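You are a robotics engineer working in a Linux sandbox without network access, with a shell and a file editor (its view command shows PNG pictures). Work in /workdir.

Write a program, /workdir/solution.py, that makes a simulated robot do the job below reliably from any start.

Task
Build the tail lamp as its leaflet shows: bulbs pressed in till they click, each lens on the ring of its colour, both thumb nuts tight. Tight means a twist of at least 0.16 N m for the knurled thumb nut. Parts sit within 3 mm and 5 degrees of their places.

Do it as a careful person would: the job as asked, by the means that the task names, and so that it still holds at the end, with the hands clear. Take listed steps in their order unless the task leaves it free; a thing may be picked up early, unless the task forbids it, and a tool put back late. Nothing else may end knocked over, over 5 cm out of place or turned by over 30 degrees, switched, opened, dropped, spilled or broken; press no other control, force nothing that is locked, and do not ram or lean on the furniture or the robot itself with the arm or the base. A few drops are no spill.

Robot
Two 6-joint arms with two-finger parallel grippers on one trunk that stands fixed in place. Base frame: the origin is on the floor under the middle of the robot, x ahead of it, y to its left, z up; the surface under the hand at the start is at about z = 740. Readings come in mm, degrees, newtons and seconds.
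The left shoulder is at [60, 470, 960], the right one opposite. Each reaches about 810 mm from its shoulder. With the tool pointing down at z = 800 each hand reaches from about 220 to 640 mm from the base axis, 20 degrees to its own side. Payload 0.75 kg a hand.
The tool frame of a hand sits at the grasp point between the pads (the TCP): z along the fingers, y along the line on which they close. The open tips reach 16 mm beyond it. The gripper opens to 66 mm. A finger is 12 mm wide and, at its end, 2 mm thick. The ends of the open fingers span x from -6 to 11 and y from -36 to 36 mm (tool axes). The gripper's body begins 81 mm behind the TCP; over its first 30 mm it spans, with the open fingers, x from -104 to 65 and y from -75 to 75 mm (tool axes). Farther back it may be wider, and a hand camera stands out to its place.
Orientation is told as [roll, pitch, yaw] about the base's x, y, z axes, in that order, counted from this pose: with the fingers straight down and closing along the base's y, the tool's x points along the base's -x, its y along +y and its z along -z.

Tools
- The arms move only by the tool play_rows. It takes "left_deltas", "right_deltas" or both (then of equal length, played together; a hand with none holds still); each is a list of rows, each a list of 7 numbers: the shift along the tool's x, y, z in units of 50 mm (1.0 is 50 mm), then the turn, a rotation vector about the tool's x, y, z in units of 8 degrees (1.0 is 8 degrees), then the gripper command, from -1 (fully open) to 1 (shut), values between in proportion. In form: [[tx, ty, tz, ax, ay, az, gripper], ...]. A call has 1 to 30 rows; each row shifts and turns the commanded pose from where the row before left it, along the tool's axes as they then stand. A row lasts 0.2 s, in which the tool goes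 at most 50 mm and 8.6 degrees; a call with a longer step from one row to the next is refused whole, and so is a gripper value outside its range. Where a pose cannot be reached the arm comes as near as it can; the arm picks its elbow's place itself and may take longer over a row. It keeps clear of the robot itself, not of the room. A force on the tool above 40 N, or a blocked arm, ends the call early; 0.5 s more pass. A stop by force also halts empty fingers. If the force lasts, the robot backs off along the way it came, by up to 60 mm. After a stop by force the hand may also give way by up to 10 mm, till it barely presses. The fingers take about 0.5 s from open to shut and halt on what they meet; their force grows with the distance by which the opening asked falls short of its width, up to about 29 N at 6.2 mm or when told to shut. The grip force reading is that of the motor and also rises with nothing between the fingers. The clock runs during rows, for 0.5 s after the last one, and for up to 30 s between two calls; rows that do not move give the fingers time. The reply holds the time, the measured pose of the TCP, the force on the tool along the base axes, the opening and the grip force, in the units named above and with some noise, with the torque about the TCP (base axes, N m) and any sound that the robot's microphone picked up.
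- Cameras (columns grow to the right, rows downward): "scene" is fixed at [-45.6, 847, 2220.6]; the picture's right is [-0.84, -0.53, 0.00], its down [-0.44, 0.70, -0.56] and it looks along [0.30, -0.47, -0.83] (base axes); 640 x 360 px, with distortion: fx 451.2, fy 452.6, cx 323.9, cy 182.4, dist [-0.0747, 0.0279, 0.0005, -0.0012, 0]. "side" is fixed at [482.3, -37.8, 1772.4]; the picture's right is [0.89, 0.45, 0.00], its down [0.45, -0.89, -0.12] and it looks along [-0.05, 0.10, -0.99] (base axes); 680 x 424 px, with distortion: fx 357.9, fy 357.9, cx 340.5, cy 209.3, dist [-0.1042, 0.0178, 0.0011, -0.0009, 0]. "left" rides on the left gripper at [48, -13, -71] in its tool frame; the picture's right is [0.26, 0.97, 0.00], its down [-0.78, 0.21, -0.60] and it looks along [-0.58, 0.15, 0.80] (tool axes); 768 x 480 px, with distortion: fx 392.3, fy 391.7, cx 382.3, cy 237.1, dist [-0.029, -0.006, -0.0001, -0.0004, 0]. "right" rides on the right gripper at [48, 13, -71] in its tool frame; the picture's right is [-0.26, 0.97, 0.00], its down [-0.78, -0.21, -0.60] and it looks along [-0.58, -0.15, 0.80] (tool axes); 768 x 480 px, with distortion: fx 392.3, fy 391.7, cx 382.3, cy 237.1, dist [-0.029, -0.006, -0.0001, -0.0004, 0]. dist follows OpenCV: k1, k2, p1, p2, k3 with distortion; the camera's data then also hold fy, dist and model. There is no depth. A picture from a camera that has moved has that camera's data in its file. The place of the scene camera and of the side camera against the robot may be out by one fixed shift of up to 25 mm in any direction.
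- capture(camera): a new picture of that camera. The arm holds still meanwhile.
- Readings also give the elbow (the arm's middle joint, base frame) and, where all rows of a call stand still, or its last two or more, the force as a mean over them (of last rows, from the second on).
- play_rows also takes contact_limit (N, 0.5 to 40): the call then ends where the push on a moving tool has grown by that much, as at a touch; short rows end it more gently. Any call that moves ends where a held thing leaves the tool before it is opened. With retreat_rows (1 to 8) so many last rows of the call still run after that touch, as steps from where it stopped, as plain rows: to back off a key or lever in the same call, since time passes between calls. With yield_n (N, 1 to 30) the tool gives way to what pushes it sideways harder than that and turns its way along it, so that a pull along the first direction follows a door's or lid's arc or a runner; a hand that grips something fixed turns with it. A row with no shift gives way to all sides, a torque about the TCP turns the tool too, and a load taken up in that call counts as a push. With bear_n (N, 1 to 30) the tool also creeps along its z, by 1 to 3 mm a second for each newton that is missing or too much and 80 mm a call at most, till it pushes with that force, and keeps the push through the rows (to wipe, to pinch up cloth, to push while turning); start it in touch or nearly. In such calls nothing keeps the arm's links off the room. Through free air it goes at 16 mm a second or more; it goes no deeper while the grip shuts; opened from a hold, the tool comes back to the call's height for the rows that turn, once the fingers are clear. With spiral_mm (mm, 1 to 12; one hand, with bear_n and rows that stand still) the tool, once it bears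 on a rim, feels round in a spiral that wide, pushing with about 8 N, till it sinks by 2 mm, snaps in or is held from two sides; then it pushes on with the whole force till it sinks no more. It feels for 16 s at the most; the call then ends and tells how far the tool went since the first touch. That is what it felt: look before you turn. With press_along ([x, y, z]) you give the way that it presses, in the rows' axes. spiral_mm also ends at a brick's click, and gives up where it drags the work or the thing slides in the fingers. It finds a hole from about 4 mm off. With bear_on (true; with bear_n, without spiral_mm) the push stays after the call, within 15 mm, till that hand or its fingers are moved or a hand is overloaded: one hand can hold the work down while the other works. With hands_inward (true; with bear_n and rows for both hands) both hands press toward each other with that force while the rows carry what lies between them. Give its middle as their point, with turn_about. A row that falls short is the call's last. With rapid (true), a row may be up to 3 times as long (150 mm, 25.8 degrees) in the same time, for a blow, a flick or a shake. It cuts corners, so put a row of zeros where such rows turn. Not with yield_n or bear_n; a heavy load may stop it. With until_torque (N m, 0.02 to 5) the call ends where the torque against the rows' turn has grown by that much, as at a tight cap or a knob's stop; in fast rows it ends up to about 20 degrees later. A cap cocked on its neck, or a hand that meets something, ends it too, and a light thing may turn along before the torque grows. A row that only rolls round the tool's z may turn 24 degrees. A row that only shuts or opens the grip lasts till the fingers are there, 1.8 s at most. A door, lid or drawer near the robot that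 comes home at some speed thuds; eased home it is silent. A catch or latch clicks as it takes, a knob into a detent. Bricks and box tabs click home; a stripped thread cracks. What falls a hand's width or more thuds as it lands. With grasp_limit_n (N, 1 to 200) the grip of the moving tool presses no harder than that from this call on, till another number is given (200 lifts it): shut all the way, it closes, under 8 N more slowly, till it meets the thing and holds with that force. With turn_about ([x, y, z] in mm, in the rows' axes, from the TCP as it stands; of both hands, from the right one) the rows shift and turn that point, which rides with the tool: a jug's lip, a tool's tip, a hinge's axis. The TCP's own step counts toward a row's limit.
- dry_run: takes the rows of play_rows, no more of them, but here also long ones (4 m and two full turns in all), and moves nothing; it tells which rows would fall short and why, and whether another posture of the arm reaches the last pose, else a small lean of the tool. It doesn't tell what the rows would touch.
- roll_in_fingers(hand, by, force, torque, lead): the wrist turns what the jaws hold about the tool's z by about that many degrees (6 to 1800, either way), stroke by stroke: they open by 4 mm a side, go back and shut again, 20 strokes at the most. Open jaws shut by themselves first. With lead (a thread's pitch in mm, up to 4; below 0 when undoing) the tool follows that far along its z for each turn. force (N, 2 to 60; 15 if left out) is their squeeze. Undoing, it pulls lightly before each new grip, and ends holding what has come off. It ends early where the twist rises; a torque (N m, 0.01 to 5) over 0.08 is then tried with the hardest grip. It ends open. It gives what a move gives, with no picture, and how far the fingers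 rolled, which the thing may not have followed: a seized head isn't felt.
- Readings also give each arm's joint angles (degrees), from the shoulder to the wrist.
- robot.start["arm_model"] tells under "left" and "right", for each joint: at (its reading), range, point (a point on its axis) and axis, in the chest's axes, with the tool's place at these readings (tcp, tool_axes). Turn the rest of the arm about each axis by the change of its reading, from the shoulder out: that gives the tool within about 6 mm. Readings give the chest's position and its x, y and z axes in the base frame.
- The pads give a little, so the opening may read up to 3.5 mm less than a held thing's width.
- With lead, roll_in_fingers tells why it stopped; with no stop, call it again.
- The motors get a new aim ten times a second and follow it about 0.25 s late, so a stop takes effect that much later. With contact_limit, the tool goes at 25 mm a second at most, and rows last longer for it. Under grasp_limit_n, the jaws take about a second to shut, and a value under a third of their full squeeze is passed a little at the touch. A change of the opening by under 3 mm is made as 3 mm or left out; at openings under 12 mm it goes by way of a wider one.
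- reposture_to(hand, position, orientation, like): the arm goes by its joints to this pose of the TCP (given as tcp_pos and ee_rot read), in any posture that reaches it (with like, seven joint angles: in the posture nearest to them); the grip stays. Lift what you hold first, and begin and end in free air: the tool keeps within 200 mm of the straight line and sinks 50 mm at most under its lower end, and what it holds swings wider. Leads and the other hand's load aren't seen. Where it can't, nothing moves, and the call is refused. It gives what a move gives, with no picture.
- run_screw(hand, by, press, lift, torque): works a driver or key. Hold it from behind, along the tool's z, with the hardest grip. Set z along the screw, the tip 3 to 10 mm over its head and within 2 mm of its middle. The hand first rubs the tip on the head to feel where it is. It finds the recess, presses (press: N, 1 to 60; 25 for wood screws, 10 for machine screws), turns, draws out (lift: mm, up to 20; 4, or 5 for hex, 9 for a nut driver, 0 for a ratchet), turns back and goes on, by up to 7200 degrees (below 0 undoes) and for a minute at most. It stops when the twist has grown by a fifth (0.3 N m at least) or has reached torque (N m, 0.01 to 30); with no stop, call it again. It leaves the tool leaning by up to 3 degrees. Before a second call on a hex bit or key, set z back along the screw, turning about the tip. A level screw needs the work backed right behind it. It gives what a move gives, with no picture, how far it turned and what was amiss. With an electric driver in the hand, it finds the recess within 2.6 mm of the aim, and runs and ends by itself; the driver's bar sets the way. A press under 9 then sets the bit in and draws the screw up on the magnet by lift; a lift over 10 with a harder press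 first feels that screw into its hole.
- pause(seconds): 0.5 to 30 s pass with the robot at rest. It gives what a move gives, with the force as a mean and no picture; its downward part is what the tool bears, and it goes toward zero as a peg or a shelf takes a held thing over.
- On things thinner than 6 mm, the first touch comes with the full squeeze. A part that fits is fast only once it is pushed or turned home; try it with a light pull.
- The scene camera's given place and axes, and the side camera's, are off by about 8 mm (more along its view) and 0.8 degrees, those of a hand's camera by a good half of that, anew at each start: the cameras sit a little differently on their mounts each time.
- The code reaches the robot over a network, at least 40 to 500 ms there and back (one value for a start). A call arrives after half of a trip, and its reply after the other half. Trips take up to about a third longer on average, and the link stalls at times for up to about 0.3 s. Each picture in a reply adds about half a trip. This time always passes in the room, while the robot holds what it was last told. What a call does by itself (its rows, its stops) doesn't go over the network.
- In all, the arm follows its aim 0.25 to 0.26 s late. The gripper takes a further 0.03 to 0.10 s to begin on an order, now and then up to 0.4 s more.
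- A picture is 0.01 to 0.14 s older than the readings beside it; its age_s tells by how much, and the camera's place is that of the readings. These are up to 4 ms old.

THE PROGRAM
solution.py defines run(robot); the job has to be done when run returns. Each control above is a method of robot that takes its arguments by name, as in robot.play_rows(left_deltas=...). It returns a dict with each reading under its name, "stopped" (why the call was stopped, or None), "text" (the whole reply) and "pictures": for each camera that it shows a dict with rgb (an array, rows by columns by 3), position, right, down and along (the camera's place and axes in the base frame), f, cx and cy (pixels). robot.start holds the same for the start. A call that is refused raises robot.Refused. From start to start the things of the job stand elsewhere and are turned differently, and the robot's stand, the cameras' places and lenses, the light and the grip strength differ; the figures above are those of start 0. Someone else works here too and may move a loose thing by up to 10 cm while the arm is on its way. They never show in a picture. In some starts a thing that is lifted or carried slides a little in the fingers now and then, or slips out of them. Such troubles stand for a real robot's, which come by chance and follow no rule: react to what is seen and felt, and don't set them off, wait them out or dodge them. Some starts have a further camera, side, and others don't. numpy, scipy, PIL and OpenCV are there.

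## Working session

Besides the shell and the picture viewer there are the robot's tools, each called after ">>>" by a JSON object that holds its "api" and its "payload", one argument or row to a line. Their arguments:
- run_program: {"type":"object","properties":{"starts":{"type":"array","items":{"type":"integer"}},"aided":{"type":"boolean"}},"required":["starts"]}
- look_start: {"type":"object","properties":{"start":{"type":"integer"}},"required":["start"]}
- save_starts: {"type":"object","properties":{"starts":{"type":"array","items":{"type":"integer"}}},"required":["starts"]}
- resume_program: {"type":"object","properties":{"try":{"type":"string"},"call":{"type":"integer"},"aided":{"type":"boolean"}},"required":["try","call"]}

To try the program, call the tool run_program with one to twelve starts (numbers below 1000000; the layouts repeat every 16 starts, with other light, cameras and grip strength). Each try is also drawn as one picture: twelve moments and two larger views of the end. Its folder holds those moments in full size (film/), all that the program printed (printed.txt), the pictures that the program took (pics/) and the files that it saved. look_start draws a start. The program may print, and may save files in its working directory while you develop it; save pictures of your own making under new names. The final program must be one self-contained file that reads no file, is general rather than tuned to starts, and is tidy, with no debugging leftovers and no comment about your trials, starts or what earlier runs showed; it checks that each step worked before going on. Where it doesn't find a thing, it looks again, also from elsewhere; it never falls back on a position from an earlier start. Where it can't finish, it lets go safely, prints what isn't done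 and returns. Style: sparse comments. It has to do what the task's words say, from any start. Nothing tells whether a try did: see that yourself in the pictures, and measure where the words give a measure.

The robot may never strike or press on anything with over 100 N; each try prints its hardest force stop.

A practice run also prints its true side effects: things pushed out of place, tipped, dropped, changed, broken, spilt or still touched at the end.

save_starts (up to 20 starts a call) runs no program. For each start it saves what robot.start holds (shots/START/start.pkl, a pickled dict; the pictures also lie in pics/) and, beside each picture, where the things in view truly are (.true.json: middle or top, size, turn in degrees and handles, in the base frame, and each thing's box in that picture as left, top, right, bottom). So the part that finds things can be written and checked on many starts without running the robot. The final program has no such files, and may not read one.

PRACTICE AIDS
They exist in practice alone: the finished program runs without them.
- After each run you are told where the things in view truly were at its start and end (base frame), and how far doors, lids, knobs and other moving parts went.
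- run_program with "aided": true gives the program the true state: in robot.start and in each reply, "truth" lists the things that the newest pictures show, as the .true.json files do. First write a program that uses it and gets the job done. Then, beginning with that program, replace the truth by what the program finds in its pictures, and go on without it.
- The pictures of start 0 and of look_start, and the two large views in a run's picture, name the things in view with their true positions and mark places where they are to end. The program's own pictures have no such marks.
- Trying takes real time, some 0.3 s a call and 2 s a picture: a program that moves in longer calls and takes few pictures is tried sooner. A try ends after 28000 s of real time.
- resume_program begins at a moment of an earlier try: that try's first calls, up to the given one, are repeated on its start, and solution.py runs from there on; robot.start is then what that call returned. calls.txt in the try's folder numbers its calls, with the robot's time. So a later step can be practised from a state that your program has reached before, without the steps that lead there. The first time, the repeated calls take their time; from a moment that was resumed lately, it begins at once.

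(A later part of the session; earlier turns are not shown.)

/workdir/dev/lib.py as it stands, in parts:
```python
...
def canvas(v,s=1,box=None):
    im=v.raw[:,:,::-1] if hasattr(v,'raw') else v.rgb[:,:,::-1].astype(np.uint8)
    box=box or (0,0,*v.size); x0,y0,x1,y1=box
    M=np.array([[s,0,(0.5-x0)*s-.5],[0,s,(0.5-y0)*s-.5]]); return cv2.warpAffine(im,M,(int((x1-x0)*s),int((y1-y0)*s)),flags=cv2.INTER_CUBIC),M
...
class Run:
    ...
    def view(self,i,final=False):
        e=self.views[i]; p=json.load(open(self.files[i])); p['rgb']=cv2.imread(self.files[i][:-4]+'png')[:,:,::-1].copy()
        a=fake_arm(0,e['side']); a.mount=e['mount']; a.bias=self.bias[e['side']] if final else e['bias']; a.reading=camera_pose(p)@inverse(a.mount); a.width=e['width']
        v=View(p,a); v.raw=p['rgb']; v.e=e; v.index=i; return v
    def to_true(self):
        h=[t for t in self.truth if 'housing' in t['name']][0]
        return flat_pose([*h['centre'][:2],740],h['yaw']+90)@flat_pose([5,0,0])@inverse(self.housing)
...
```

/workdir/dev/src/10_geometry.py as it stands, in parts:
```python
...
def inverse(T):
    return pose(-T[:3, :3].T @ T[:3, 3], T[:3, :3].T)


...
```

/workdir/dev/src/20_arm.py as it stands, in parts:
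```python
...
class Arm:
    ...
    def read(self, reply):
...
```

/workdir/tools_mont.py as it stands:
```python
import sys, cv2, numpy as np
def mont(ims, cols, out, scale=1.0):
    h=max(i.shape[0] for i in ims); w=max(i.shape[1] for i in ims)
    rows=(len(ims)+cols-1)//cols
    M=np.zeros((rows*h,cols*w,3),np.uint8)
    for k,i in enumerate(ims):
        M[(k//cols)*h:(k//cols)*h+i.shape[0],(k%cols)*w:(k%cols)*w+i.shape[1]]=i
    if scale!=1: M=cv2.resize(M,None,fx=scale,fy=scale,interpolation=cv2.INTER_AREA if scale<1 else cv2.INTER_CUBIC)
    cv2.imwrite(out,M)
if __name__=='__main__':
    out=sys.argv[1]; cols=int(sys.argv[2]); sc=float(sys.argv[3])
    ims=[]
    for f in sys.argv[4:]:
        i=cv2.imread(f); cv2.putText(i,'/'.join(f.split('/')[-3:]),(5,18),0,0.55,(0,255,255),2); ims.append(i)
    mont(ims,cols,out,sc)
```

>>> {"api": "run_program", "payload": {
  "starts": [16,18,19,21,23,24,25,10,27,29,30,31],
  "aided": true
}}

```text
start 16: the program ran to its end; ended at 164 s after 115 calls; force stops 0; side effects: none; picture: runs/007_start16/film.png
truly, at the start (base frame, mm): tail lamp housing middle [496.0, 61.0, 757.0], turned -92.0 degrees; lamp reflector middle [423.0, 276.0, 750.0], turned 88.0 degrees; orange lens middle [574.0, -297.0, 765.0], turned 123.0 degrees; lamp reflector middle [515.0, 296.0, 750.0], turned -14.0 degrees; red lens middle [330.0, -144.0, 765.0], turned 9.0 degrees; lamp reflector middle [603.0, 305.0, 750.0], turned 42.0 degrees; white lens middle [427.0, -238.0, 765.0], turned 146.0 degrees; chrome bezel middle [612.0, 57.0, 752.0], turned -92.0 degrees; wedge bulb middle [444.0, 404.0, 750.0], turned 142.0 degrees; wedge bulb middle [524.0, 369.0, 750.0], turned -45.0 degrees; wedge bulb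 middle [321.0, 137.0, 750.0], turned 105.0 degrees; knurled thumb nut middle [401.0, -114.0, 747.0], turned -56.0 degrees; knurled thumb nut middle [411.0, 27.0, 747.0], turned 27.0 degrees
truly, at the end (base frame, mm): tail lamp housing middle [504.0, 64.0, 757.0], turned -96.0 degrees; lamp reflector middle [423.0, 276.0, 750.0], turned 88.0 degrees; orange lens middle [574.0, -297.0, 765.0], turned 123.0 degrees; lamp reflector middle [515.0, 296.0, 750.0], turned -14.0 degrees; red lens middle [330.0, -144.0, 765.0], turned 9.0 degrees; lamp reflector middle [603.0, 305.0, 750.0], turned 42.0 degrees; white lens middle [427.0, -238.0, 765.0], turned 146.0 degrees; chrome bezel middle [612.0, 57.0, 752.0], turned -92.0 degrees; wedge bulb middle [444.0, 404.0, 750.0], turned 142.0 degrees; wedge bulb middle [524.0, 369.0, 750.0], turned -45.0 degrees; wedge bulb middle [321.0, 137.0, 750.0], turned 105.0 degrees; knurled thumb nut middle [401.0, -114.0, 747.0], turned -56.0 degrees; knurled thumb nut middle [411.0, 27.0, 747.0], turned 27.0 degrees; tail lamp leaflet middle [800.0, 147.0, 873.0], turned -98.0 degrees; wing nut middle [455.0, -628.0, 873.0], turned -92.0 degrees; dirty filter middle [492.0, -454.0, 762.0], turned -89.0 degrees
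[-0.85 67.84 23.14] [-3.83  1.97  0.92]
done
calls 115 pictures 49 clock 164.1 real 141 cpu 5

start 18: the program ran to its end; ended at 150 s after 120 calls; force stops 0; side effects: none; picture: runs/007_start18/film.png
truly, at the start (base frame, mm): tail lamp housing middle [407.0, 1.0, 757.0], turned -94.0 degrees; lamp reflector middle [317.0, 224.0, 750.0], turned 40.0 degrees; orange lens middle [408.0, -372.0, 765.0], turned 90.0 degrees; lamp reflector middle [478.0, 229.0, 750.0], turned -36.0 degrees; red lens middle [292.0, -206.0, 765.0], turned -159.0 degrees; lamp reflector middle [403.0, 315.0, 750.0], turned -94.0 degrees; white lens middle [309.0, -351.0, 765.0], turned -32.0 degrees; chrome bezel middle [530.0, -23.0, 752.0], turned -95.0 degrees; wedge bulb middle [466.0, 319.0, 750.0], turned -58.0 degrees; wedge bulb middle [268.0, -61.0, 750.0], turned -149.0 degrees; wedge bulb middle [247.0, 15.0, 750.0], turned -94.0 degrees; knurled thumb nut middle [468.0, -229.0, 747.0], turned -116.0 degrees; knurled thumb nut middle [221.0, -336.0, 747.0], turned 146.0 degrees; kit box leaflet middle [627.0, -403.0, 873.0], turned 85.0 degrees; dirty filter middle [383.0, -527.0, 762.0], turned -92.0 degrees; tail lamp leaflet middle [698.0, 119.0, 873.0], turned -96.0 degrees
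truly, at the end (base frame, mm): tail lamp housing middle [414.0, 0.0, 757.0], turned -97.0 degrees; lamp reflector middle [317.0, 224.0, 750.0], turned 40.0 degrees; orange lens middle [408.0, -372.0, 765.0], turned 90.0 degrees; lamp reflector middle [478.0, 229.0, 750.0], turned -36.0 degrees; red lens middle [292.0, -206.0, 765.0], turned -159.0 degrees; lamp reflector middle [403.0, 315.0, 750.0], turned -94.0 degrees; white lens middle [309.0, -351.0, 765.0], turned -32.0 degrees; chrome bezel middle [530.0, -23.0, 752.0], turned -95.0 degrees; wedge bulb middle [466.0, 319.0, 750.0], turned -58.0 degrees; wedge bulb middle [268.0, -61.0, 750.0], turned -149.0 degrees; wedge bulb middle [247.0, 15.0, 750.0], turned -94.0 degrees; knurled thumb nut middle [468.0, -229.0, 747.0], turned -116.0 degrees; knurled thumb nut middle [221.0, -336.0, 747.0], turned 146.0 degrees; dirty filter middle [383.0, -527.0, 762.0], turned -92.0 degrees; tail lamp leaflet middle [698.0, 119.0, 873.0], turned -96.0 degrees; wing nut middle [337.0, -698.0, 873.0], turned -95.0 degrees
truly, parts that move: blue kit box left back ear turns from 90 (shut) to 0 (open) degrees: 0 at the start, 0 to 0 on the way, 0 at the end
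[-0.95 66.47 27.32] [-4.07  3.34  3.84]
done
calls 120 pictures 48 clock 150.4 real 135 cpu 5

start 19: the program ran to its end; ended at 143 s after 122 calls; force stops 0; side effects: none; picture: runs/007_start19/film.png
truly, at the start (base frame, mm): tail lamp housing middle [450.0, 29.0, 757.0], turned -100.0 degrees; lamp reflector middle [396.0, 257.0, 750.0], turned -116.0 degrees; orange lens middle [319.0, -369.0, 765.0], turned -96.0 degrees; lamp reflector middle [422.0, 342.0, 750.0], turned 99.0 degrees; red lens middle [481.0, -259.0, 765.0], turned -86.0 degrees; lamp reflector middle [616.0, 298.0, 750.0], turned 154.0 degrees; white lens middle [386.0, -281.0, 765.0], turned -172.0 degrees; chrome bezel middle [571.0, 1.0, 752.0], turned -96.0 degrees; wedge bulb middle [612.0, 193.0, 750.0], turned -82.0 degrees; wedge bulb middle [343.0, -21.0, 750.0], turned -142.0 degrees; wedge bulb middle [276.0, -224.0, 750.0], turned 4.0 degrees; knurled thumb nut middle [518.0, -178.0, 747.0], turned -157.0 degrees; knurled thumb nut middle [289.0, -135.0, 747.0], turned 113.0 degrees; dirty filter middle [420.0, -501.0, 762.0], turned -93.0 degrees; kit box leaflet middle [664.0, -380.0, 873.0], turned 84.0 degrees
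truly, at the end (base frame, mm): tail lamp housing middle [456.0, 30.0, 757.0], turned -103.0 degrees; lamp reflector middle [396.0, 257.0, 750.0], turned -116.0 degrees; orange lens middle [319.0, -369.0, 765.0], turned -96.0 degrees; lamp reflector middle [422.0, 342.0, 750.0], turned 99.0 degrees; red lens middle [481.0, -259.0, 765.0], turned -86.0 degrees; lamp reflector middle [616.0, 298.0, 750.0], turned 154.0 degrees; white lens middle [386.0, -281.0, 765.0], turned -172.0 degrees; chrome bezel middle [571.0, 1.0, 752.0], turned -96.0 degrees; wedge bulb middle [612.0, 193.0, 750.0], turned -82.0 degrees; wedge bulb middle [343.0, -21.0, 750.0], turned -142.0 degrees; wedge bulb middle [276.0, -224.0, 750.0], turned 4.0 degrees; knurled thumb nut middle [518.0, -178.0, 747.0], turned -157.0 degrees; knurled thumb nut middle [289.0, -135.0, 747.0], turned 113.0 degrees; dirty filter middle [420.0, -501.0, 762.0], turned -93.0 degrees; tail lamp leaflet middle [747.0, 55.0, 873.0], turned -95.0 degrees; wing nut middle [372.0, -672.0, 873.0], turned -96.0 degrees
truly, parts that move: blue kit box left back ear turns from 90 (shut) to 0 (open) degrees: 0 at the start, 0 to 0 on the way, 0 at the end
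[-3.34 68.4  20.44] [-3.9   2.69  2.11]
done
calls 122 pictures 49 clock 142.6 real 128 cpu 5

start 21: the program ran to its end; ended at 163 s after 117 calls; force stops 0; side effects: none; picture: runs/007_start21/film.png
truly, at the start (base frame, mm): tail lamp housing middle [419.0, 106.0, 757.0], turned -86.0 degrees; lamp reflector middle [516.0, 361.0, 750.0], turned 178.0 degrees; orange lens middle [453.0, -194.0, 765.0], turned -72.0 degrees; lamp reflector middle [305.0, 334.0, 750.0], turned 36.0 degrees; red lens middle [312.0, -195.0, 765.0], turned -81.0 degrees; lamp reflector middle [405.0, 460.0, 750.0], turned -76.0 degrees; white lens middle [323.0, -103.0, 765.0], turned 135.0 degrees; chrome bezel middle [522.0, 131.0, 752.0], turned -84.0 degrees; wedge bulb middle [259.0, 100.0, 750.0], turned -67.0 degrees; wedge bulb middle [316.0, 60.0, 750.0], turned -94.0 degrees; wedge bulb middle [236.0, 440.0, 750.0], turned 66.0 degrees; knurled thumb nut middle [459.0, 300.0, 747.0], turned -172.0 degrees; knurled thumb nut middle [470.0, -108.0, 747.0], turned 98.0 degrees; tail lamp leaflet middle [693.0, 287.0, 873.0], turned -79.0 degrees; dirty filter middle [474.0, -392.0, 762.0], turned -81.0 degrees
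truly, at the end (base frame, mm): tail lamp housing middle [429.0, 107.0, 757.0], turned -90.0 degrees; lamp reflector middle [516.0, 361.0, 750.0], turned 178.0 degrees; orange lens middle [453.0, -194.0, 765.0], turned -72.0 degrees; lamp reflector middle [305.0, 334.0, 750.0], turned 36.0 degrees; red lens middle [312.0, -195.0, 765.0], turned -81.0 degrees; lamp reflector middle [405.0, 460.0, 750.0], turned -76.0 degrees; white lens middle [323.0, -103.0, 765.0], turned 135.0 degrees; chrome bezel middle [522.0, 131.0, 752.0], turned -84.0 degrees; wedge bulb middle [259.0, 100.0, 750.0], turned -67.0 degrees; wedge bulb middle [316.0, 60.0, 750.0], turned -94.0 degrees; wedge bulb middle [236.0, 440.0, 750.0], turned 66.0 degrees; knurled thumb nut middle [459.0, 300.0, 747.0], turned -172.0 degrees; knurled thumb nut middle [470.0, -108.0, 747.0], turned 98.0 degrees; wing nut middle [462.0, -569.0, 873.0], turned -84.0 degrees; dirty filter middle [474.0, -392.0, 762.0], turned -81.0 degrees; tail lamp leaflet middle [693.0, 287.0, 873.0], turned -79.0 degrees
truly, parts that move: blue kit box left back ear turns from 90 (shut) to 0 (open) degrees: 0 at the start, 0 to 0 on the way, 0 at the end
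[-2.03 73.67 21.44] [-2.82  2.28  1.12]
done
calls 117 pictures 48 clock 162.6 real 139 cpu 5

start 23: the program ran to its end; ended at 175 s after 120 calls; force stops 0; side effects: none; picture: runs/007_start23/film.png
truly, at the start (base frame, mm): tail lamp housing middle [415.0, 25.0, 757.0], turned -82.0 degrees; lamp reflector middle [274.0, 45.0, 750.0], turned -147.0 degrees; orange lens middle [326.0, -245.0, 765.0], turned 41.0 degrees; lamp reflector middle [228.0, 348.0, 750.0], turned 176.0 degrees; red lens middle [295.0, -131.0, 765.0], turned -148.0 degrees; lamp reflector middle [364.0, 309.0, 750.0], turned 174.0 degrees; white lens middle [508.0, -210.0, 765.0], turned 158.0 degrees; chrome bezel middle [513.0, 150.0, 752.0], turned -84.0 degrees; wedge bulb middle [438.0, 347.0, 750.0], turned 141.0 degrees; wedge bulb middle [313.0, -51.0, 750.0], turned -134.0 degrees; wedge bulb middle [378.0, 218.0, 750.0], turned -40.0 degrees; knurled thumb nut middle [372.0, 386.0, 747.0], turned 78.0 degrees; knurled thumb nut middle [254.0, -58.0, 747.0], turned -116.0 degrees; dirty filter middle [469.0, -373.0, 762.0], turned -81.0 degrees; kit box leaflet middle [683.0, -204.0, 873.0], turned 96.0 degrees; tail lamp leaflet middle [723.0, 275.0, 873.0], turned -90.0 degrees
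truly, at the end (base frame, mm): tail lamp housing middle [425.0, 27.0, 757.0], turned -85.0 degrees; lamp reflector middle [274.0, 45.0, 750.0], turned -147.0 degrees; orange lens middle [326.0, -245.0, 765.0], turned 41.0 degrees; lamp reflector middle [228.0, 348.0, 750.0], turned 176.0 degrees; red lens middle [295.0, -131.0, 765.0], turned -148.0 degrees; lamp reflector middle [364.0, 309.0, 750.0], turned 174.0 degrees; white lens middle [508.0, -210.0, 765.0], turned 158.0 degrees; chrome bezel middle [513.0, 150.0, 752.0], turned -84.0 degrees; wedge bulb middle [438.0, 347.0, 750.0], turned 141.0 degrees; wedge bulb middle [313.0, -51.0, 750.0], turned -134.0 degrees; wedge bulb middle [378.0, 218.0, 750.0], turned -40.0 degrees; knurled thumb nut middle [372.0, 386.0, 747.0], turned 78.0 degrees; knurled thumb nut middle [254.0, -58.0, 747.0], turned -116.0 degrees; wing nut middle [458.0, -550.0, 873.0], turned -84.0 degrees; dirty filter middle [469.0, -373.0, 762.0], turned -81.0 degrees; air cleaner lid middle [464.0, -610.0, 866.0], turned -84.0 degrees
truly, parts that move: blue kit box left back ear turns from 90 (shut) to 0 (open) degrees: 0 at the start, 0 to 0 on the way, 0 at the end
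[-2.19 73.48 23.83] [-3.25  3.08  0.5 ]
done
calls 120 pictures 49 clock 174.7 real 144 cpu 5

start 24: the program ran to its end; ended at 157 s after 120 calls; force stops 0; side effects: none; picture: runs/007_start24/film.png
truly, at the start (base frame, mm): tail lamp housing middle [422.0, -55.0, 757.0], turned -91.0 degrees; lamp reflector middle [260.0, 202.0, 750.0], turned -117.0 degrees; orange lens middle [500.0, -296.0, 765.0], turned -71.0 degrees; lamp reflector middle [355.0, 208.0, 750.0], turned 49.0 degrees; red lens middle [260.0, -211.0, 765.0], turned -121.0 degrees; lamp reflector middle [454.0, 255.0, 750.0], turned -45.0 degrees; white lens middle [465.0, -422.0, 765.0], turned -106.0 degrees; chrome bezel middle [524.0, -63.0, 752.0], turned -90.0 degrees; wedge bulb middle [453.0, 138.0, 750.0], turned 144.0 degrees; wedge bulb middle [366.0, -334.0, 750.0], turned 111.0 degrees; wedge bulb middle [301.0, -86.0, 750.0], turned -48.0 degrees; knurled thumb nut middle [374.0, -262.0, 747.0], turned -46.0 degrees; knurled thumb nut middle [315.0, 124.0, 747.0], turned 168.0 degrees; dirty filter middle [421.0, -577.0, 762.0], turned -87.0 degrees; kit box leaflet middle [653.0, -434.0, 873.0], turned 90.0 degrees
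truly, at the end (base frame, mm): tail lamp housing middle [421.0, -55.0, 757.0], turned -91.0 degrees; lamp reflector middle [260.0, 202.0, 750.0], turned -117.0 degrees; orange lens middle [500.0, -296.0, 765.0], turned -71.0 degrees; lamp reflector middle [355.0, 208.0, 750.0], turned 49.0 degrees; red lens middle [260.0, -211.0, 765.0], turned -121.0 degrees; lamp reflector middle [454.0, 255.0, 750.0], turned -45.0 degrees; white lens middle [465.0, -422.0, 765.0], turned -106.0 degrees; chrome bezel middle [524.0, -63.0, 752.0], turned -90.0 degrees; wedge bulb middle [453.0, 138.0, 750.0], turned 144.0 degrees; wedge bulb middle [366.0, -334.0, 750.0], turned 111.0 degrees; wedge bulb middle [301.0, -86.0, 750.0], turned -48.0 degrees; knurled thumb nut middle [374.0, -262.0, 747.0], turned -46.0 degrees; knurled thumb nut middle [315.0, 124.0, 747.0], turned 168.0 degrees; tail lamp leaflet middle [726.0, 83.0, 873.0], turned -93.0 degrees; dirty filter middle [421.0, -577.0, 762.0], turned -87.0 degrees; wing nut middle [390.0, -752.0, 873.0], turned -90.0 degrees
truly, parts that move: blue kit box left lid wing turns from 90 (shut) to 0 (open) degrees: 0 at the start, 0 to 0 on the way, 0 at the end; blue kit box left back ear turns from 90 (shut) to 0 (open) degrees: 0 at the start, 0 to 0 on the way, 0 at the end
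[ 1.06 71.13 36.01] [-2.76  3.91  0.97]
done
calls 120 pictures 49 clock 157.4 real 130 cpu 5

start 25: the program ran to its end; ended at 144 s after 119 calls; force stops 0; side effects: none; picture: runs/007_start25/film.png
truly, at the start (base frame, mm): tail lamp housing middle [399.0, -6.0, 757.0], turned -89.0 degrees; lamp reflector middle [268.0, 192.0, 750.0], turned -93.0 degrees; orange lens middle [439.0, -234.0, 765.0], turned -99.0 degrees; lamp reflector middle [347.0, 248.0, 750.0], turned -60.0 degrees; red lens middle [410.0, -375.0, 765.0], turned 9.0 degrees; lamp reflector middle [493.0, 219.0, 750.0], turned 56.0 degrees; white lens middle [313.0, -296.0, 765.0], turned -82.0 degrees; chrome bezel middle [521.0, -3.0, 752.0], turned -89.0 degrees; wedge bulb middle [428.0, 275.0, 750.0], turned 101.0 degrees; wedge bulb middle [242.0, -181.0, 750.0], turned 114.0 degrees; wedge bulb middle [255.0, 284.0, 750.0], turned 160.0 degrees; knurled thumb nut middle [305.0, -70.0, 747.0], turned 25.0 degrees; knurled thumb nut middle [238.0, -18.0, 747.0], turned 172.0 degrees; tail lamp leaflet middle [698.0, 126.0, 873.0], turned -81.0 degrees
truly, at the end (base frame, mm): tail lamp housing middle [404.0, -4.0, 757.0], turned -91.0 degrees; lamp reflector middle [268.0, 192.0, 750.0], turned -93.0 degrees; orange lens middle [355.0, -242.0, 765.0], turned -99.0 degrees; lamp reflector middle [347.0, 248.0, 750.0], turned -60.0 degrees; red lens middle [410.0, -375.0, 765.0], turned 9.0 degrees; lamp reflector middle [493.0, 219.0, 750.0], turned 56.0 degrees; white lens middle [313.0, -296.0, 765.0], turned -82.0 degrees; chrome bezel middle [521.0, -3.0, 752.0], turned -89.0 degrees; wedge bulb middle [428.0, 275.0, 750.0], turned 101.0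 degrees; wedge bulb middle [242.0, -181.0, 750.0], turned 114.0 degrees; wedge bulb middle [255.0, 284.0, 750.0], turned 160.0 degrees; knurled thumb nut middle [305.0, -70.0, 747.0], turned 25.0 degrees; knurled thumb nut middle [238.0, -18.0, 747.0], turned 172.0 degrees; dirty filter middle [431.0, -520.0, 762.0], turned -86.0 degrees; tail lamp leaflet middle [698.0, 126.0, 873.0], turned -81.0 degrees; wing nut middle [405.0, -696.0, 873.0], turned -89.0 degrees
truly, parts that move: blue kit box left back ear turns from 90 (shut) to 0 (open) degrees: 0 at the start, 0 to 0 on the way, 0 at the end
[-6.4  70.74 20.52] [-3.06  2.88  1.57]
done
calls 119 pictures 49 clock 144.2 real 135 cpu 5

start 10: the program ran to its end; ended at 197 s after 114 calls; force stops 0; side effects: none; picture: runs/007_start10/film.png
truly, at the start (base frame, mm): tail lamp housing middle [434.0, 15.0, 757.0], turned -89.0 degrees; lamp reflector middle [308.0, 381.0, 750.0], turned -30.0 degrees; orange lens middle [316.0, -347.0, 765.0], turned -20.0 degrees; lamp reflector middle [430.0, 331.0, 750.0], turned 14.0 degrees; red lens middle [324.0, -110.0, 765.0], turned 134.0 degrees; lamp reflector middle [552.0, 370.0, 750.0], turned -144.0 degrees; white lens middle [435.0, -283.0, 765.0], turned 77.0 degrees; chrome bezel middle [544.0, 54.0, 752.0], turned -89.0 degrees; wedge bulb middle [530.0, 262.0, 750.0], turned 27.0 degrees; wedge bulb middle [473.0, 243.0, 750.0], turned 92.0 degrees; wedge bulb middle [408.0, -179.0, 750.0], turned 146.0 degrees; knurled thumb nut middle [407.0, 248.0, 747.0], turned -162.0 degrees; knurled thumb nut middle [517.0, -213.0, 747.0], turned 66.0 degrees; tail lamp leaflet middle [752.0, 181.0, 873.0], turned -81.0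 degrees; dirty filter middle [456.0, -463.0, 762.0], turned -86.0 degrees
truly, at the end (base frame, mm): tail lamp housing middle [442.0, 16.0, 757.0], turned -92.0 degrees; lamp reflector middle [308.0, 381.0, 750.0], turned -30.0 degrees; orange lens middle [316.0, -347.0, 765.0], turned -20.0 degrees; lamp reflector middle [430.0, 331.0, 750.0], turned 14.0 degrees; red lens middle [324.0, -110.0, 765.0], turned 134.0 degrees; lamp reflector middle [552.0, 370.0, 750.0], turned -144.0 degrees; white lens middle [435.0, -283.0, 765.0], turned 77.0 degrees; chrome bezel middle [544.0, 54.0, 752.0], turned -89.0 degrees; wedge bulb middle [530.0, 262.0, 750.0], turned 27.0 degrees; wedge bulb middle [473.0, 243.0, 750.0], turned 92.0 degrees; wedge bulb middle [408.0, -179.0, 750.0], turned 146.0 degrees; knurled thumb nut middle [407.0, 248.0, 747.0], turned -162.0 degrees; knurled thumb nut middle [517.0, -213.0, 747.0], turned 66.0 degrees; dirty filter middle [456.0, -463.0, 762.0], turned -86.0 degrees; wing nut middle [430.0, -639.0, 873.0], turned -89.0 degrees; tail lamp leaflet middle [752.0, 181.0, 873.0], turned -81.0 degrees
truly, parts that move: blue kit box left back ear turns from 90 (shut) to 0 (open) degrees: 0 at the start, 0 to 0 on the way, 0 at the end
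[-3.08 69.7  20.77] [-3.31  2.85  1.43]
done
calls 114 pictures 49 clock 196.5 real 151 cpu 5

start 27: the program ran to its end; ended at 168 s after 114 calls; force stops 0; side effects: none; picture: runs/007_start27/film.png
truly, at the start (base frame, mm): tail lamp housing middle [411.0, 54.0, 757.0], turned -96.0 degrees; lamp reflector middle [471.0, 355.0, 750.0], turned -10.0 degrees; orange lens middle [464.0, -172.0, 765.0], turned 90.0 degrees; lamp reflector middle [285.0, 376.0, 750.0], turned -150.0 degrees; red lens middle [284.0, -109.0, 765.0], turned -104.0 degrees; lamp reflector middle [515.0, 263.0, 750.0], turned -77.0 degrees; white lens middle [407.0, -279.0, 765.0], turned 56.0 degrees; chrome bezel middle [522.0, 35.0, 752.0], turned -95.0 degrees; wedge bulb middle [310.0, 20.0, 750.0], turned -87.0 degrees; wedge bulb middle [365.0, 246.0, 750.0], turned 178.0 degrees; wedge bulb middle [324.0, 120.0, 750.0], turned 10.0 degrees; knurled thumb nut middle [311.0, 63.0, 747.0], turned -67.0 degrees; knurled thumb nut middle [228.0, -29.0, 747.0], turned -127.0 degrees; tail lamp leaflet middle [715.0, 143.0, 873.0], turned -86.0 degrees; kit box leaflet middle [623.0, -344.0, 873.0], turned 85.0 degrees
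truly, at the end (base frame, mm): tail lamp housing middle [418.0, 53.0, 757.0], turned -99.0 degrees; lamp reflector middle [471.0, 355.0, 750.0], turned -10.0 degrees; orange lens middle [464.0, -172.0, 765.0], turned 90.0 degrees; lamp reflector middle [285.0, 376.0, 750.0], turned -150.0 degrees; red lens middle [284.0, -109.0, 765.0], turned -104.0 degrees; lamp reflector middle [515.0, 263.0, 750.0], turned -77.0 degrees; white lens middle [407.0, -279.0, 765.0], turned 56.0 degrees; chrome bezel middle [522.0, 35.0, 752.0], turned -95.0 degrees; wedge bulb middle [310.0, 20.0, 750.0], turned -87.0 degrees; wedge bulb middle [365.0, 246.0, 750.0], turned 178.0 degrees; wedge bulb middle [324.0, 120.0, 750.0], turned 10.0 degrees; knurled thumb nut middle [311.0, 63.0, 747.0], turned -67.0 degrees; knurled thumb nut middle [228.0, -29.0, 747.0], turned -127.0 degrees; dirty filter middle [381.0, -470.0, 762.0], turned -92.0 degrees; wing nut middle [337.0, -642.0, 873.0], turned -95.0 degrees; tail lamp leaflet middle [715.0, 143.0, 873.0], turned -86.0 degrees
truly, parts that move: blue kit box left back ear turns from 90 (shut) to 0 (open) degrees: 0 at the start, 0 to 0 on the way, 0 at the end
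[-5.32 72.12 20.32] [-3.36  2.65  0.82]
done
calls 114 pictures 49 clock 167.7 real 145 cpu 5

start 29: the program ran to its end; ended at 196 s after 113 calls; force stops 0; side effects: none; picture: runs/007_start29/film.png
truly, at the start (base frame, mm): tail lamp housing middle [392.0, 103.0, 757.0], turned -84.0 degrees; lamp reflector middle [260.0, 329.0, 750.0], turned 178.0 degrees; orange lens middle [509.0, -132.0, 765.0], turned 26.0 degrees; lamp reflector middle [414.0, 318.0, 750.0], turned 107.0 degrees; red lens middle [406.0, -120.0, 765.0], turned 155.0 degrees; lamp reflector middle [391.0, 405.0, 750.0], turned 37.0 degrees; white lens middle [348.0, -254.0, 765.0], turned 4.0 degrees; chrome bezel middle [505.0, 110.0, 752.0], turned -85.0 degrees; wedge bulb middle [217.0, 410.0, 750.0], turned 2.0 degrees; wedge bulb middle [330.0, -146.0, 750.0], turned -115.0 degrees; wedge bulb middle [327.0, 384.0, 750.0], turned 93.0 degrees; knurled thumb nut middle [273.0, -176.0, 747.0], turned -148.0 degrees; knurled thumb nut middle [274.0, 78.0, 747.0], turned 179.0 degrees; tail lamp leaflet middle [644.0, 230.0, 873.0], turned -85.0 degrees
truly, at the end (base frame, mm): tail lamp housing middle [400.0, 104.0, 757.0], turned -87.0 degrees; lamp reflector middle [260.0, 329.0, 750.0], turned 178.0 degrees; orange lens middle [509.0, -132.0, 765.0], turned 26.0 degrees; lamp reflector middle [414.0, 318.0, 750.0], turned 107.0 degrees; red lens middle [406.0, -120.0, 765.0], turned 155.0 degrees; lamp reflector middle [391.0, 405.0, 750.0], turned 37.0 degrees; white lens middle [348.0, -254.0, 765.0], turned 4.0 degrees; chrome bezel middle [505.0, 110.0, 752.0], turned -85.0 degrees; wedge bulb middle [217.0, 410.0, 750.0], turned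 2.0 degrees; wedge bulb middle [330.0, -146.0, 750.0], turned -115.0 degrees; wedge bulb middle [327.0, 384.0, 750.0], turned 93.0 degrees; knurled thumb nut middle [273.0, -176.0, 747.0], turned -148.0 degrees; knurled thumb nut middle [274.0, 78.0, 747.0], turned 179.0 degrees; wing nut middle [442.0, -589.0, 873.0], turned -85.0 degrees; tail lamp leaflet middle [644.0, 230.0, 873.0], turned -85.0 degrees; dirty filter middle [455.0, -412.0, 762.0], turned -82.0 degrees
truly, parts that move: blue kit box left lid wing turns from 90 (shut) to 0 (open) degrees: 0 at the start, 0 to 0 on the way, 0 at the end; blue kit box left back ear turns from 90 (shut) to 0 (open) degrees: 0 at the start, 0 to 0 on the way, 0 at the end
[-4.19 71.3  20.84] [-2.83  2.01  1.49]
done
calls 113 pictures 49 clock 196.0 real 152 cpu 5

start 30: the program ran to its end; ended at 170 s after 115 calls; force stops 0; side effects: none; picture: runs/007_start30/film.png
truly, at the start (base frame, mm): tail lamp housing middle [446.0, 65.0, 757.0], turned -94.0 degrees; lamp reflector middle [592.0, 287.0, 750.0], turned 135.0 degrees; orange lens middle [464.0, -172.0, 765.0], turned 79.0 degrees; lamp reflector middle [509.0, 329.0, 750.0], turned -22.0 degrees; red lens middle [275.0, -224.0, 765.0], turned 118.0 degrees; lamp reflector middle [370.0, 374.0, 750.0], turned -33.0 degrees; white lens middle [416.0, -313.0, 765.0], turned -102.0 degrees; chrome bezel middle [552.0, 31.0, 752.0], turned -94.0 degrees; wedge bulb middle [497.0, 407.0, 750.0], turned -30.0 degrees; wedge bulb middle [333.0, 265.0, 750.0], turned -141.0 degrees; wedge bulb middle [347.0, -77.0, 750.0], turned -112.0 degrees; knurled thumb nut middle [399.0, -150.0, 747.0], turned -48.0 degrees; knurled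 thumb nut middle [301.0, -67.0, 747.0], turned -85.0 degrees; tail lamp leaflet middle [756.0, 116.0, 873.0], turned -98.0 degrees
truly, at the end (base frame, mm): tail lamp housing middle [456.0, 64.0, 757.0], turned -97.0 degrees; lamp reflector middle [592.0, 287.0, 750.0], turned 135.0 degrees; orange lens middle [464.0, -172.0, 765.0], turned 79.0 degrees; lamp reflector middle [509.0, 329.0, 750.0], turned -22.0 degrees; red lens middle [275.0, -224.0, 765.0], turned 118.0 degrees; lamp reflector middle [370.0, 374.0, 750.0], turned -33.0 degrees; white lens middle [416.0, -313.0, 765.0], turned -102.0 degrees; chrome bezel middle [552.0, 31.0, 752.0], turned -94.0 degrees; wedge bulb middle [497.0, 407.0, 750.0], turned -30.0 degrees; wedge bulb middle [333.0, 265.0, 750.0], turned -141.0 degrees; wedge bulb middle [347.0, -77.0, 750.0], turned -112.0 degrees; knurled thumb nut middle [399.0, -150.0, 747.0], turned -48.0 degrees; knurled thumb nut middle [301.0, -67.0, 747.0], turned -85.0 degrees; dirty filter middle [414.0, -475.0, 762.0], turned -91.0 degrees; wing nut middle [371.0, -647.0, 873.0], turned -94.0 degrees; tail lamp leaflet middle [756.0, 116.0, 873.0], turned -98.0 degrees
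truly, parts that move: blue kit box left lid wing turns from 90 (shut) to 0 (open) degrees: 0 at the start, 0 to 0 on the way, 0 at the end; blue kit box left back ear turns from 90 (shut) to 0 (open) degrees: 0 at the start, 0 to 0 on the way, 0 at the end
[-2.8  73.02 19.81] [-3.67  2.05  1.04]
done
calls 115 pictures 49 clock 169.8 real 137 cpu 4

start 31: the program ran to its end; ended at 139 s after 115 calls; force stops 0; side effects: none; picture: runs/007_start31/film.png
truly, at the start (base frame, mm): tail lamp housing middle [408.0, -25.0, 757.0], turned -93.0 degrees; lamp reflector middle [356.0, 198.0, 750.0], turned 29.0 degrees; orange lens middle [396.0, -227.0, 765.0], turned -91.0 degrees; lamp reflector middle [446.0, 275.0, 750.0], turned 101.0 degrees; red lens middle [296.0, -303.0, 765.0], turned 152.0 degrees; lamp reflector middle [546.0, 212.0, 750.0], turned -122.0 degrees; white lens middle [416.0, -366.0, 765.0], turned -33.0 degrees; chrome bezel middle [530.0, -40.0, 752.0], turned -93.0 degrees; wedge bulb middle [448.0, 191.0, 750.0], turned -169.0 degrees; wedge bulb middle [261.0, 145.0, 750.0], turned -136.0 degrees; wedge bulb middle [290.0, 295.0, 750.0], turned -158.0 degrees; knurled thumb nut middle [285.0, -60.0, 747.0], turned -115.0 degrees; knurled thumb nut middle [324.0, -230.0, 747.0], turned -156.0 degrees; kit box leaflet middle [641.0, -416.0, 873.0], turned 87.0 degrees; dirty filter middle [402.0, -549.0, 762.0], turned -90.0 degrees
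truly, at the end (base frame, mm): tail lamp housing middle [416.0, -25.0, 757.0], turned -97.0 degrees; lamp reflector middle [356.0, 198.0, 750.0], turned 29.0 degrees; orange lens middle [396.0, -227.0, 765.0], turned -91.0 degrees; lamp reflector middle [446.0, 275.0, 750.0], turned 101.0 degrees; red lens middle [296.0, -303.0, 765.0], turned 152.0 degrees; lamp reflector middle [546.0, 212.0, 750.0], turned -122.0 degrees; white lens middle [416.0, -366.0, 765.0], turned -33.0 degrees; chrome bezel middle [530.0, -40.0, 752.0], turned -93.0 degrees; wedge bulb middle [448.0, 191.0, 750.0], turned -169.0 degrees; wedge bulb middle [261.0, 145.0, 750.0], turned -136.0 degrees; wedge bulb middle [290.0, 295.0, 750.0], turned -158.0 degrees; knurled thumb nut middle [285.0, -60.0, 747.0], turned -115.0 degrees; knurled thumb nut middle [324.0, -230.0, 747.0], turned -156.0 degrees; dirty filter middle [402.0, -549.0, 762.0], turned -90.0 degrees; tail lamp leaflet middle [752.0, 68.0, 873.0], turned -105.0 degrees; wing nut middle [363.0, -722.0, 873.0], turned -93.0 degrees
truly, parts that move: blue kit box left back ear turns from 90 (shut) to 0 (open) degrees: 0 at the start, 0 to 0 on the way, 0 at the end
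[-4.49 72.18 20.44] [-3.21  3.49  1.12]
done
calls 115 pictures 49 clock 139.2 real 130 cpu 5
```

```bash
cd /workdir && cat runs/007_start24/out.txt runs/007_start18/out.txt | cut -c1-150; python - <<'E'
import pickle
print([ (j if not isinstance(j,dict) else j) for j in pickle.load(open('/workdir/shots/0/start.pkl','rb'))['arm_model']['left']['range']])
E
```

```text
[ -0.12  -0.4    0.05   1.14   3.32  -3.39  -0.25   2.42  -1.08  -0.27  -0.05   0.01 -21.78 -16.08   0.28   0.13   0.36   3.11]
[  0.12  -0.02   0.01  -0.32   0.44   3.12  -3.16  -2.65  11.37  -0.11  -0.16  -0.04  17.08 -16.63   0.34  -0.08   0.03   2.97]
[-20.88  73.32  22.54] [ 1.19 -1.32 -2.29]
[-18.75  74.56  22.92] [-0.17  0.74 -1.69]
[-14.28  73.35  26.8 ] [-0.79  1.54 -0.82]
[-10.6   72.17  29.62] [-1.22  2.33 -0.3 ]
[-7.74 71.21 32.16] [-2.02  3.08  0.25]
[-4.18 70.94 35.18] [-2.55  3.63  0.88]
[-1.04 70.33 35.94] [-2.75  3.77  0.78]
[ 1.06 71.13 36.01] [-2.76  3.91  0.97]
done
[ 0.07  0.45 -0.17 -1.76 -1.82  1.87  5.61  3.68 -1.36 -0.23  0.02 -0.07 15.22  5.69  0.08  0.18 -0.44 -1.71]
[-0.05  0.43 -0.22  0.73  1.46  0.39  3.49 -0.42 10.45 -0.24  0.18  0.1   6.34  5.48 -0.02 -0.01 -0.34 -1.26]
[-19.67  70.13  25.46] [-2.41  3.07  1.34]
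[-16.61  70.41  25.28] [-2.71  2.97  0.92]
[-13.93  69.05  26.2 ] [-3.12  3.16  1.68]
[-12.45  68.45  26.62] [-3.75  3.45  2.08]
[-9.43 67.69 27.05] [-3.84  3.36  3.31]
[-6.93 67.31 27.37] [-3.65  3.49  3.23]
[-4.65 66.78 27.39] [-3.81  2.41  3.91]
[-0.95 66.47 27.32] [-4.07  3.34  3.84]
done
[[-175.0, 175.0], [-104.0, 70.0], [0.0, 0.0], [2.0, 178.0], [-175.0, 175.0], [-105.0, 126.0], [-175.0, 175.0]]
```

```bash
cd /workdir && cat > dev/d1.py <<'E'
exec(open('/workdir/dev/lib.py').read())
rows=[]
for d in sorted(glob.glob('/workdir/runs/007_*')):
    r=Run(d); M=inverse(r.to_true()); row=[]
    for kind,n,half in(('bulb',3,60),('thumb',2,45),('reflector',1,80),('white',1,95),('orange',1,95),('red',1,95)):
        ims=[]
        for i,e in enumerate(r.views):
            if e['note'] and kind in e['note'] and len(ims)<n:
                v=r.view(i); ims.append(canvas(v,64/half,(382-half,130-half,382+half,130+half))[0][::-1,::-1])
        row+=ims+[np.zeros((128,128,3),np.uint8)]*(n-len(ims))
    rows+=[cv2.resize(i,(116,116),interpolation=cv2.INTER_AREA) for i in row]
rows=[rows[r*9+c] for c in range(9) for r in range(12)]
mont(rows,12,'tmp/a.png')
E
python dev/d1.py
```

```text
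(no output)
```

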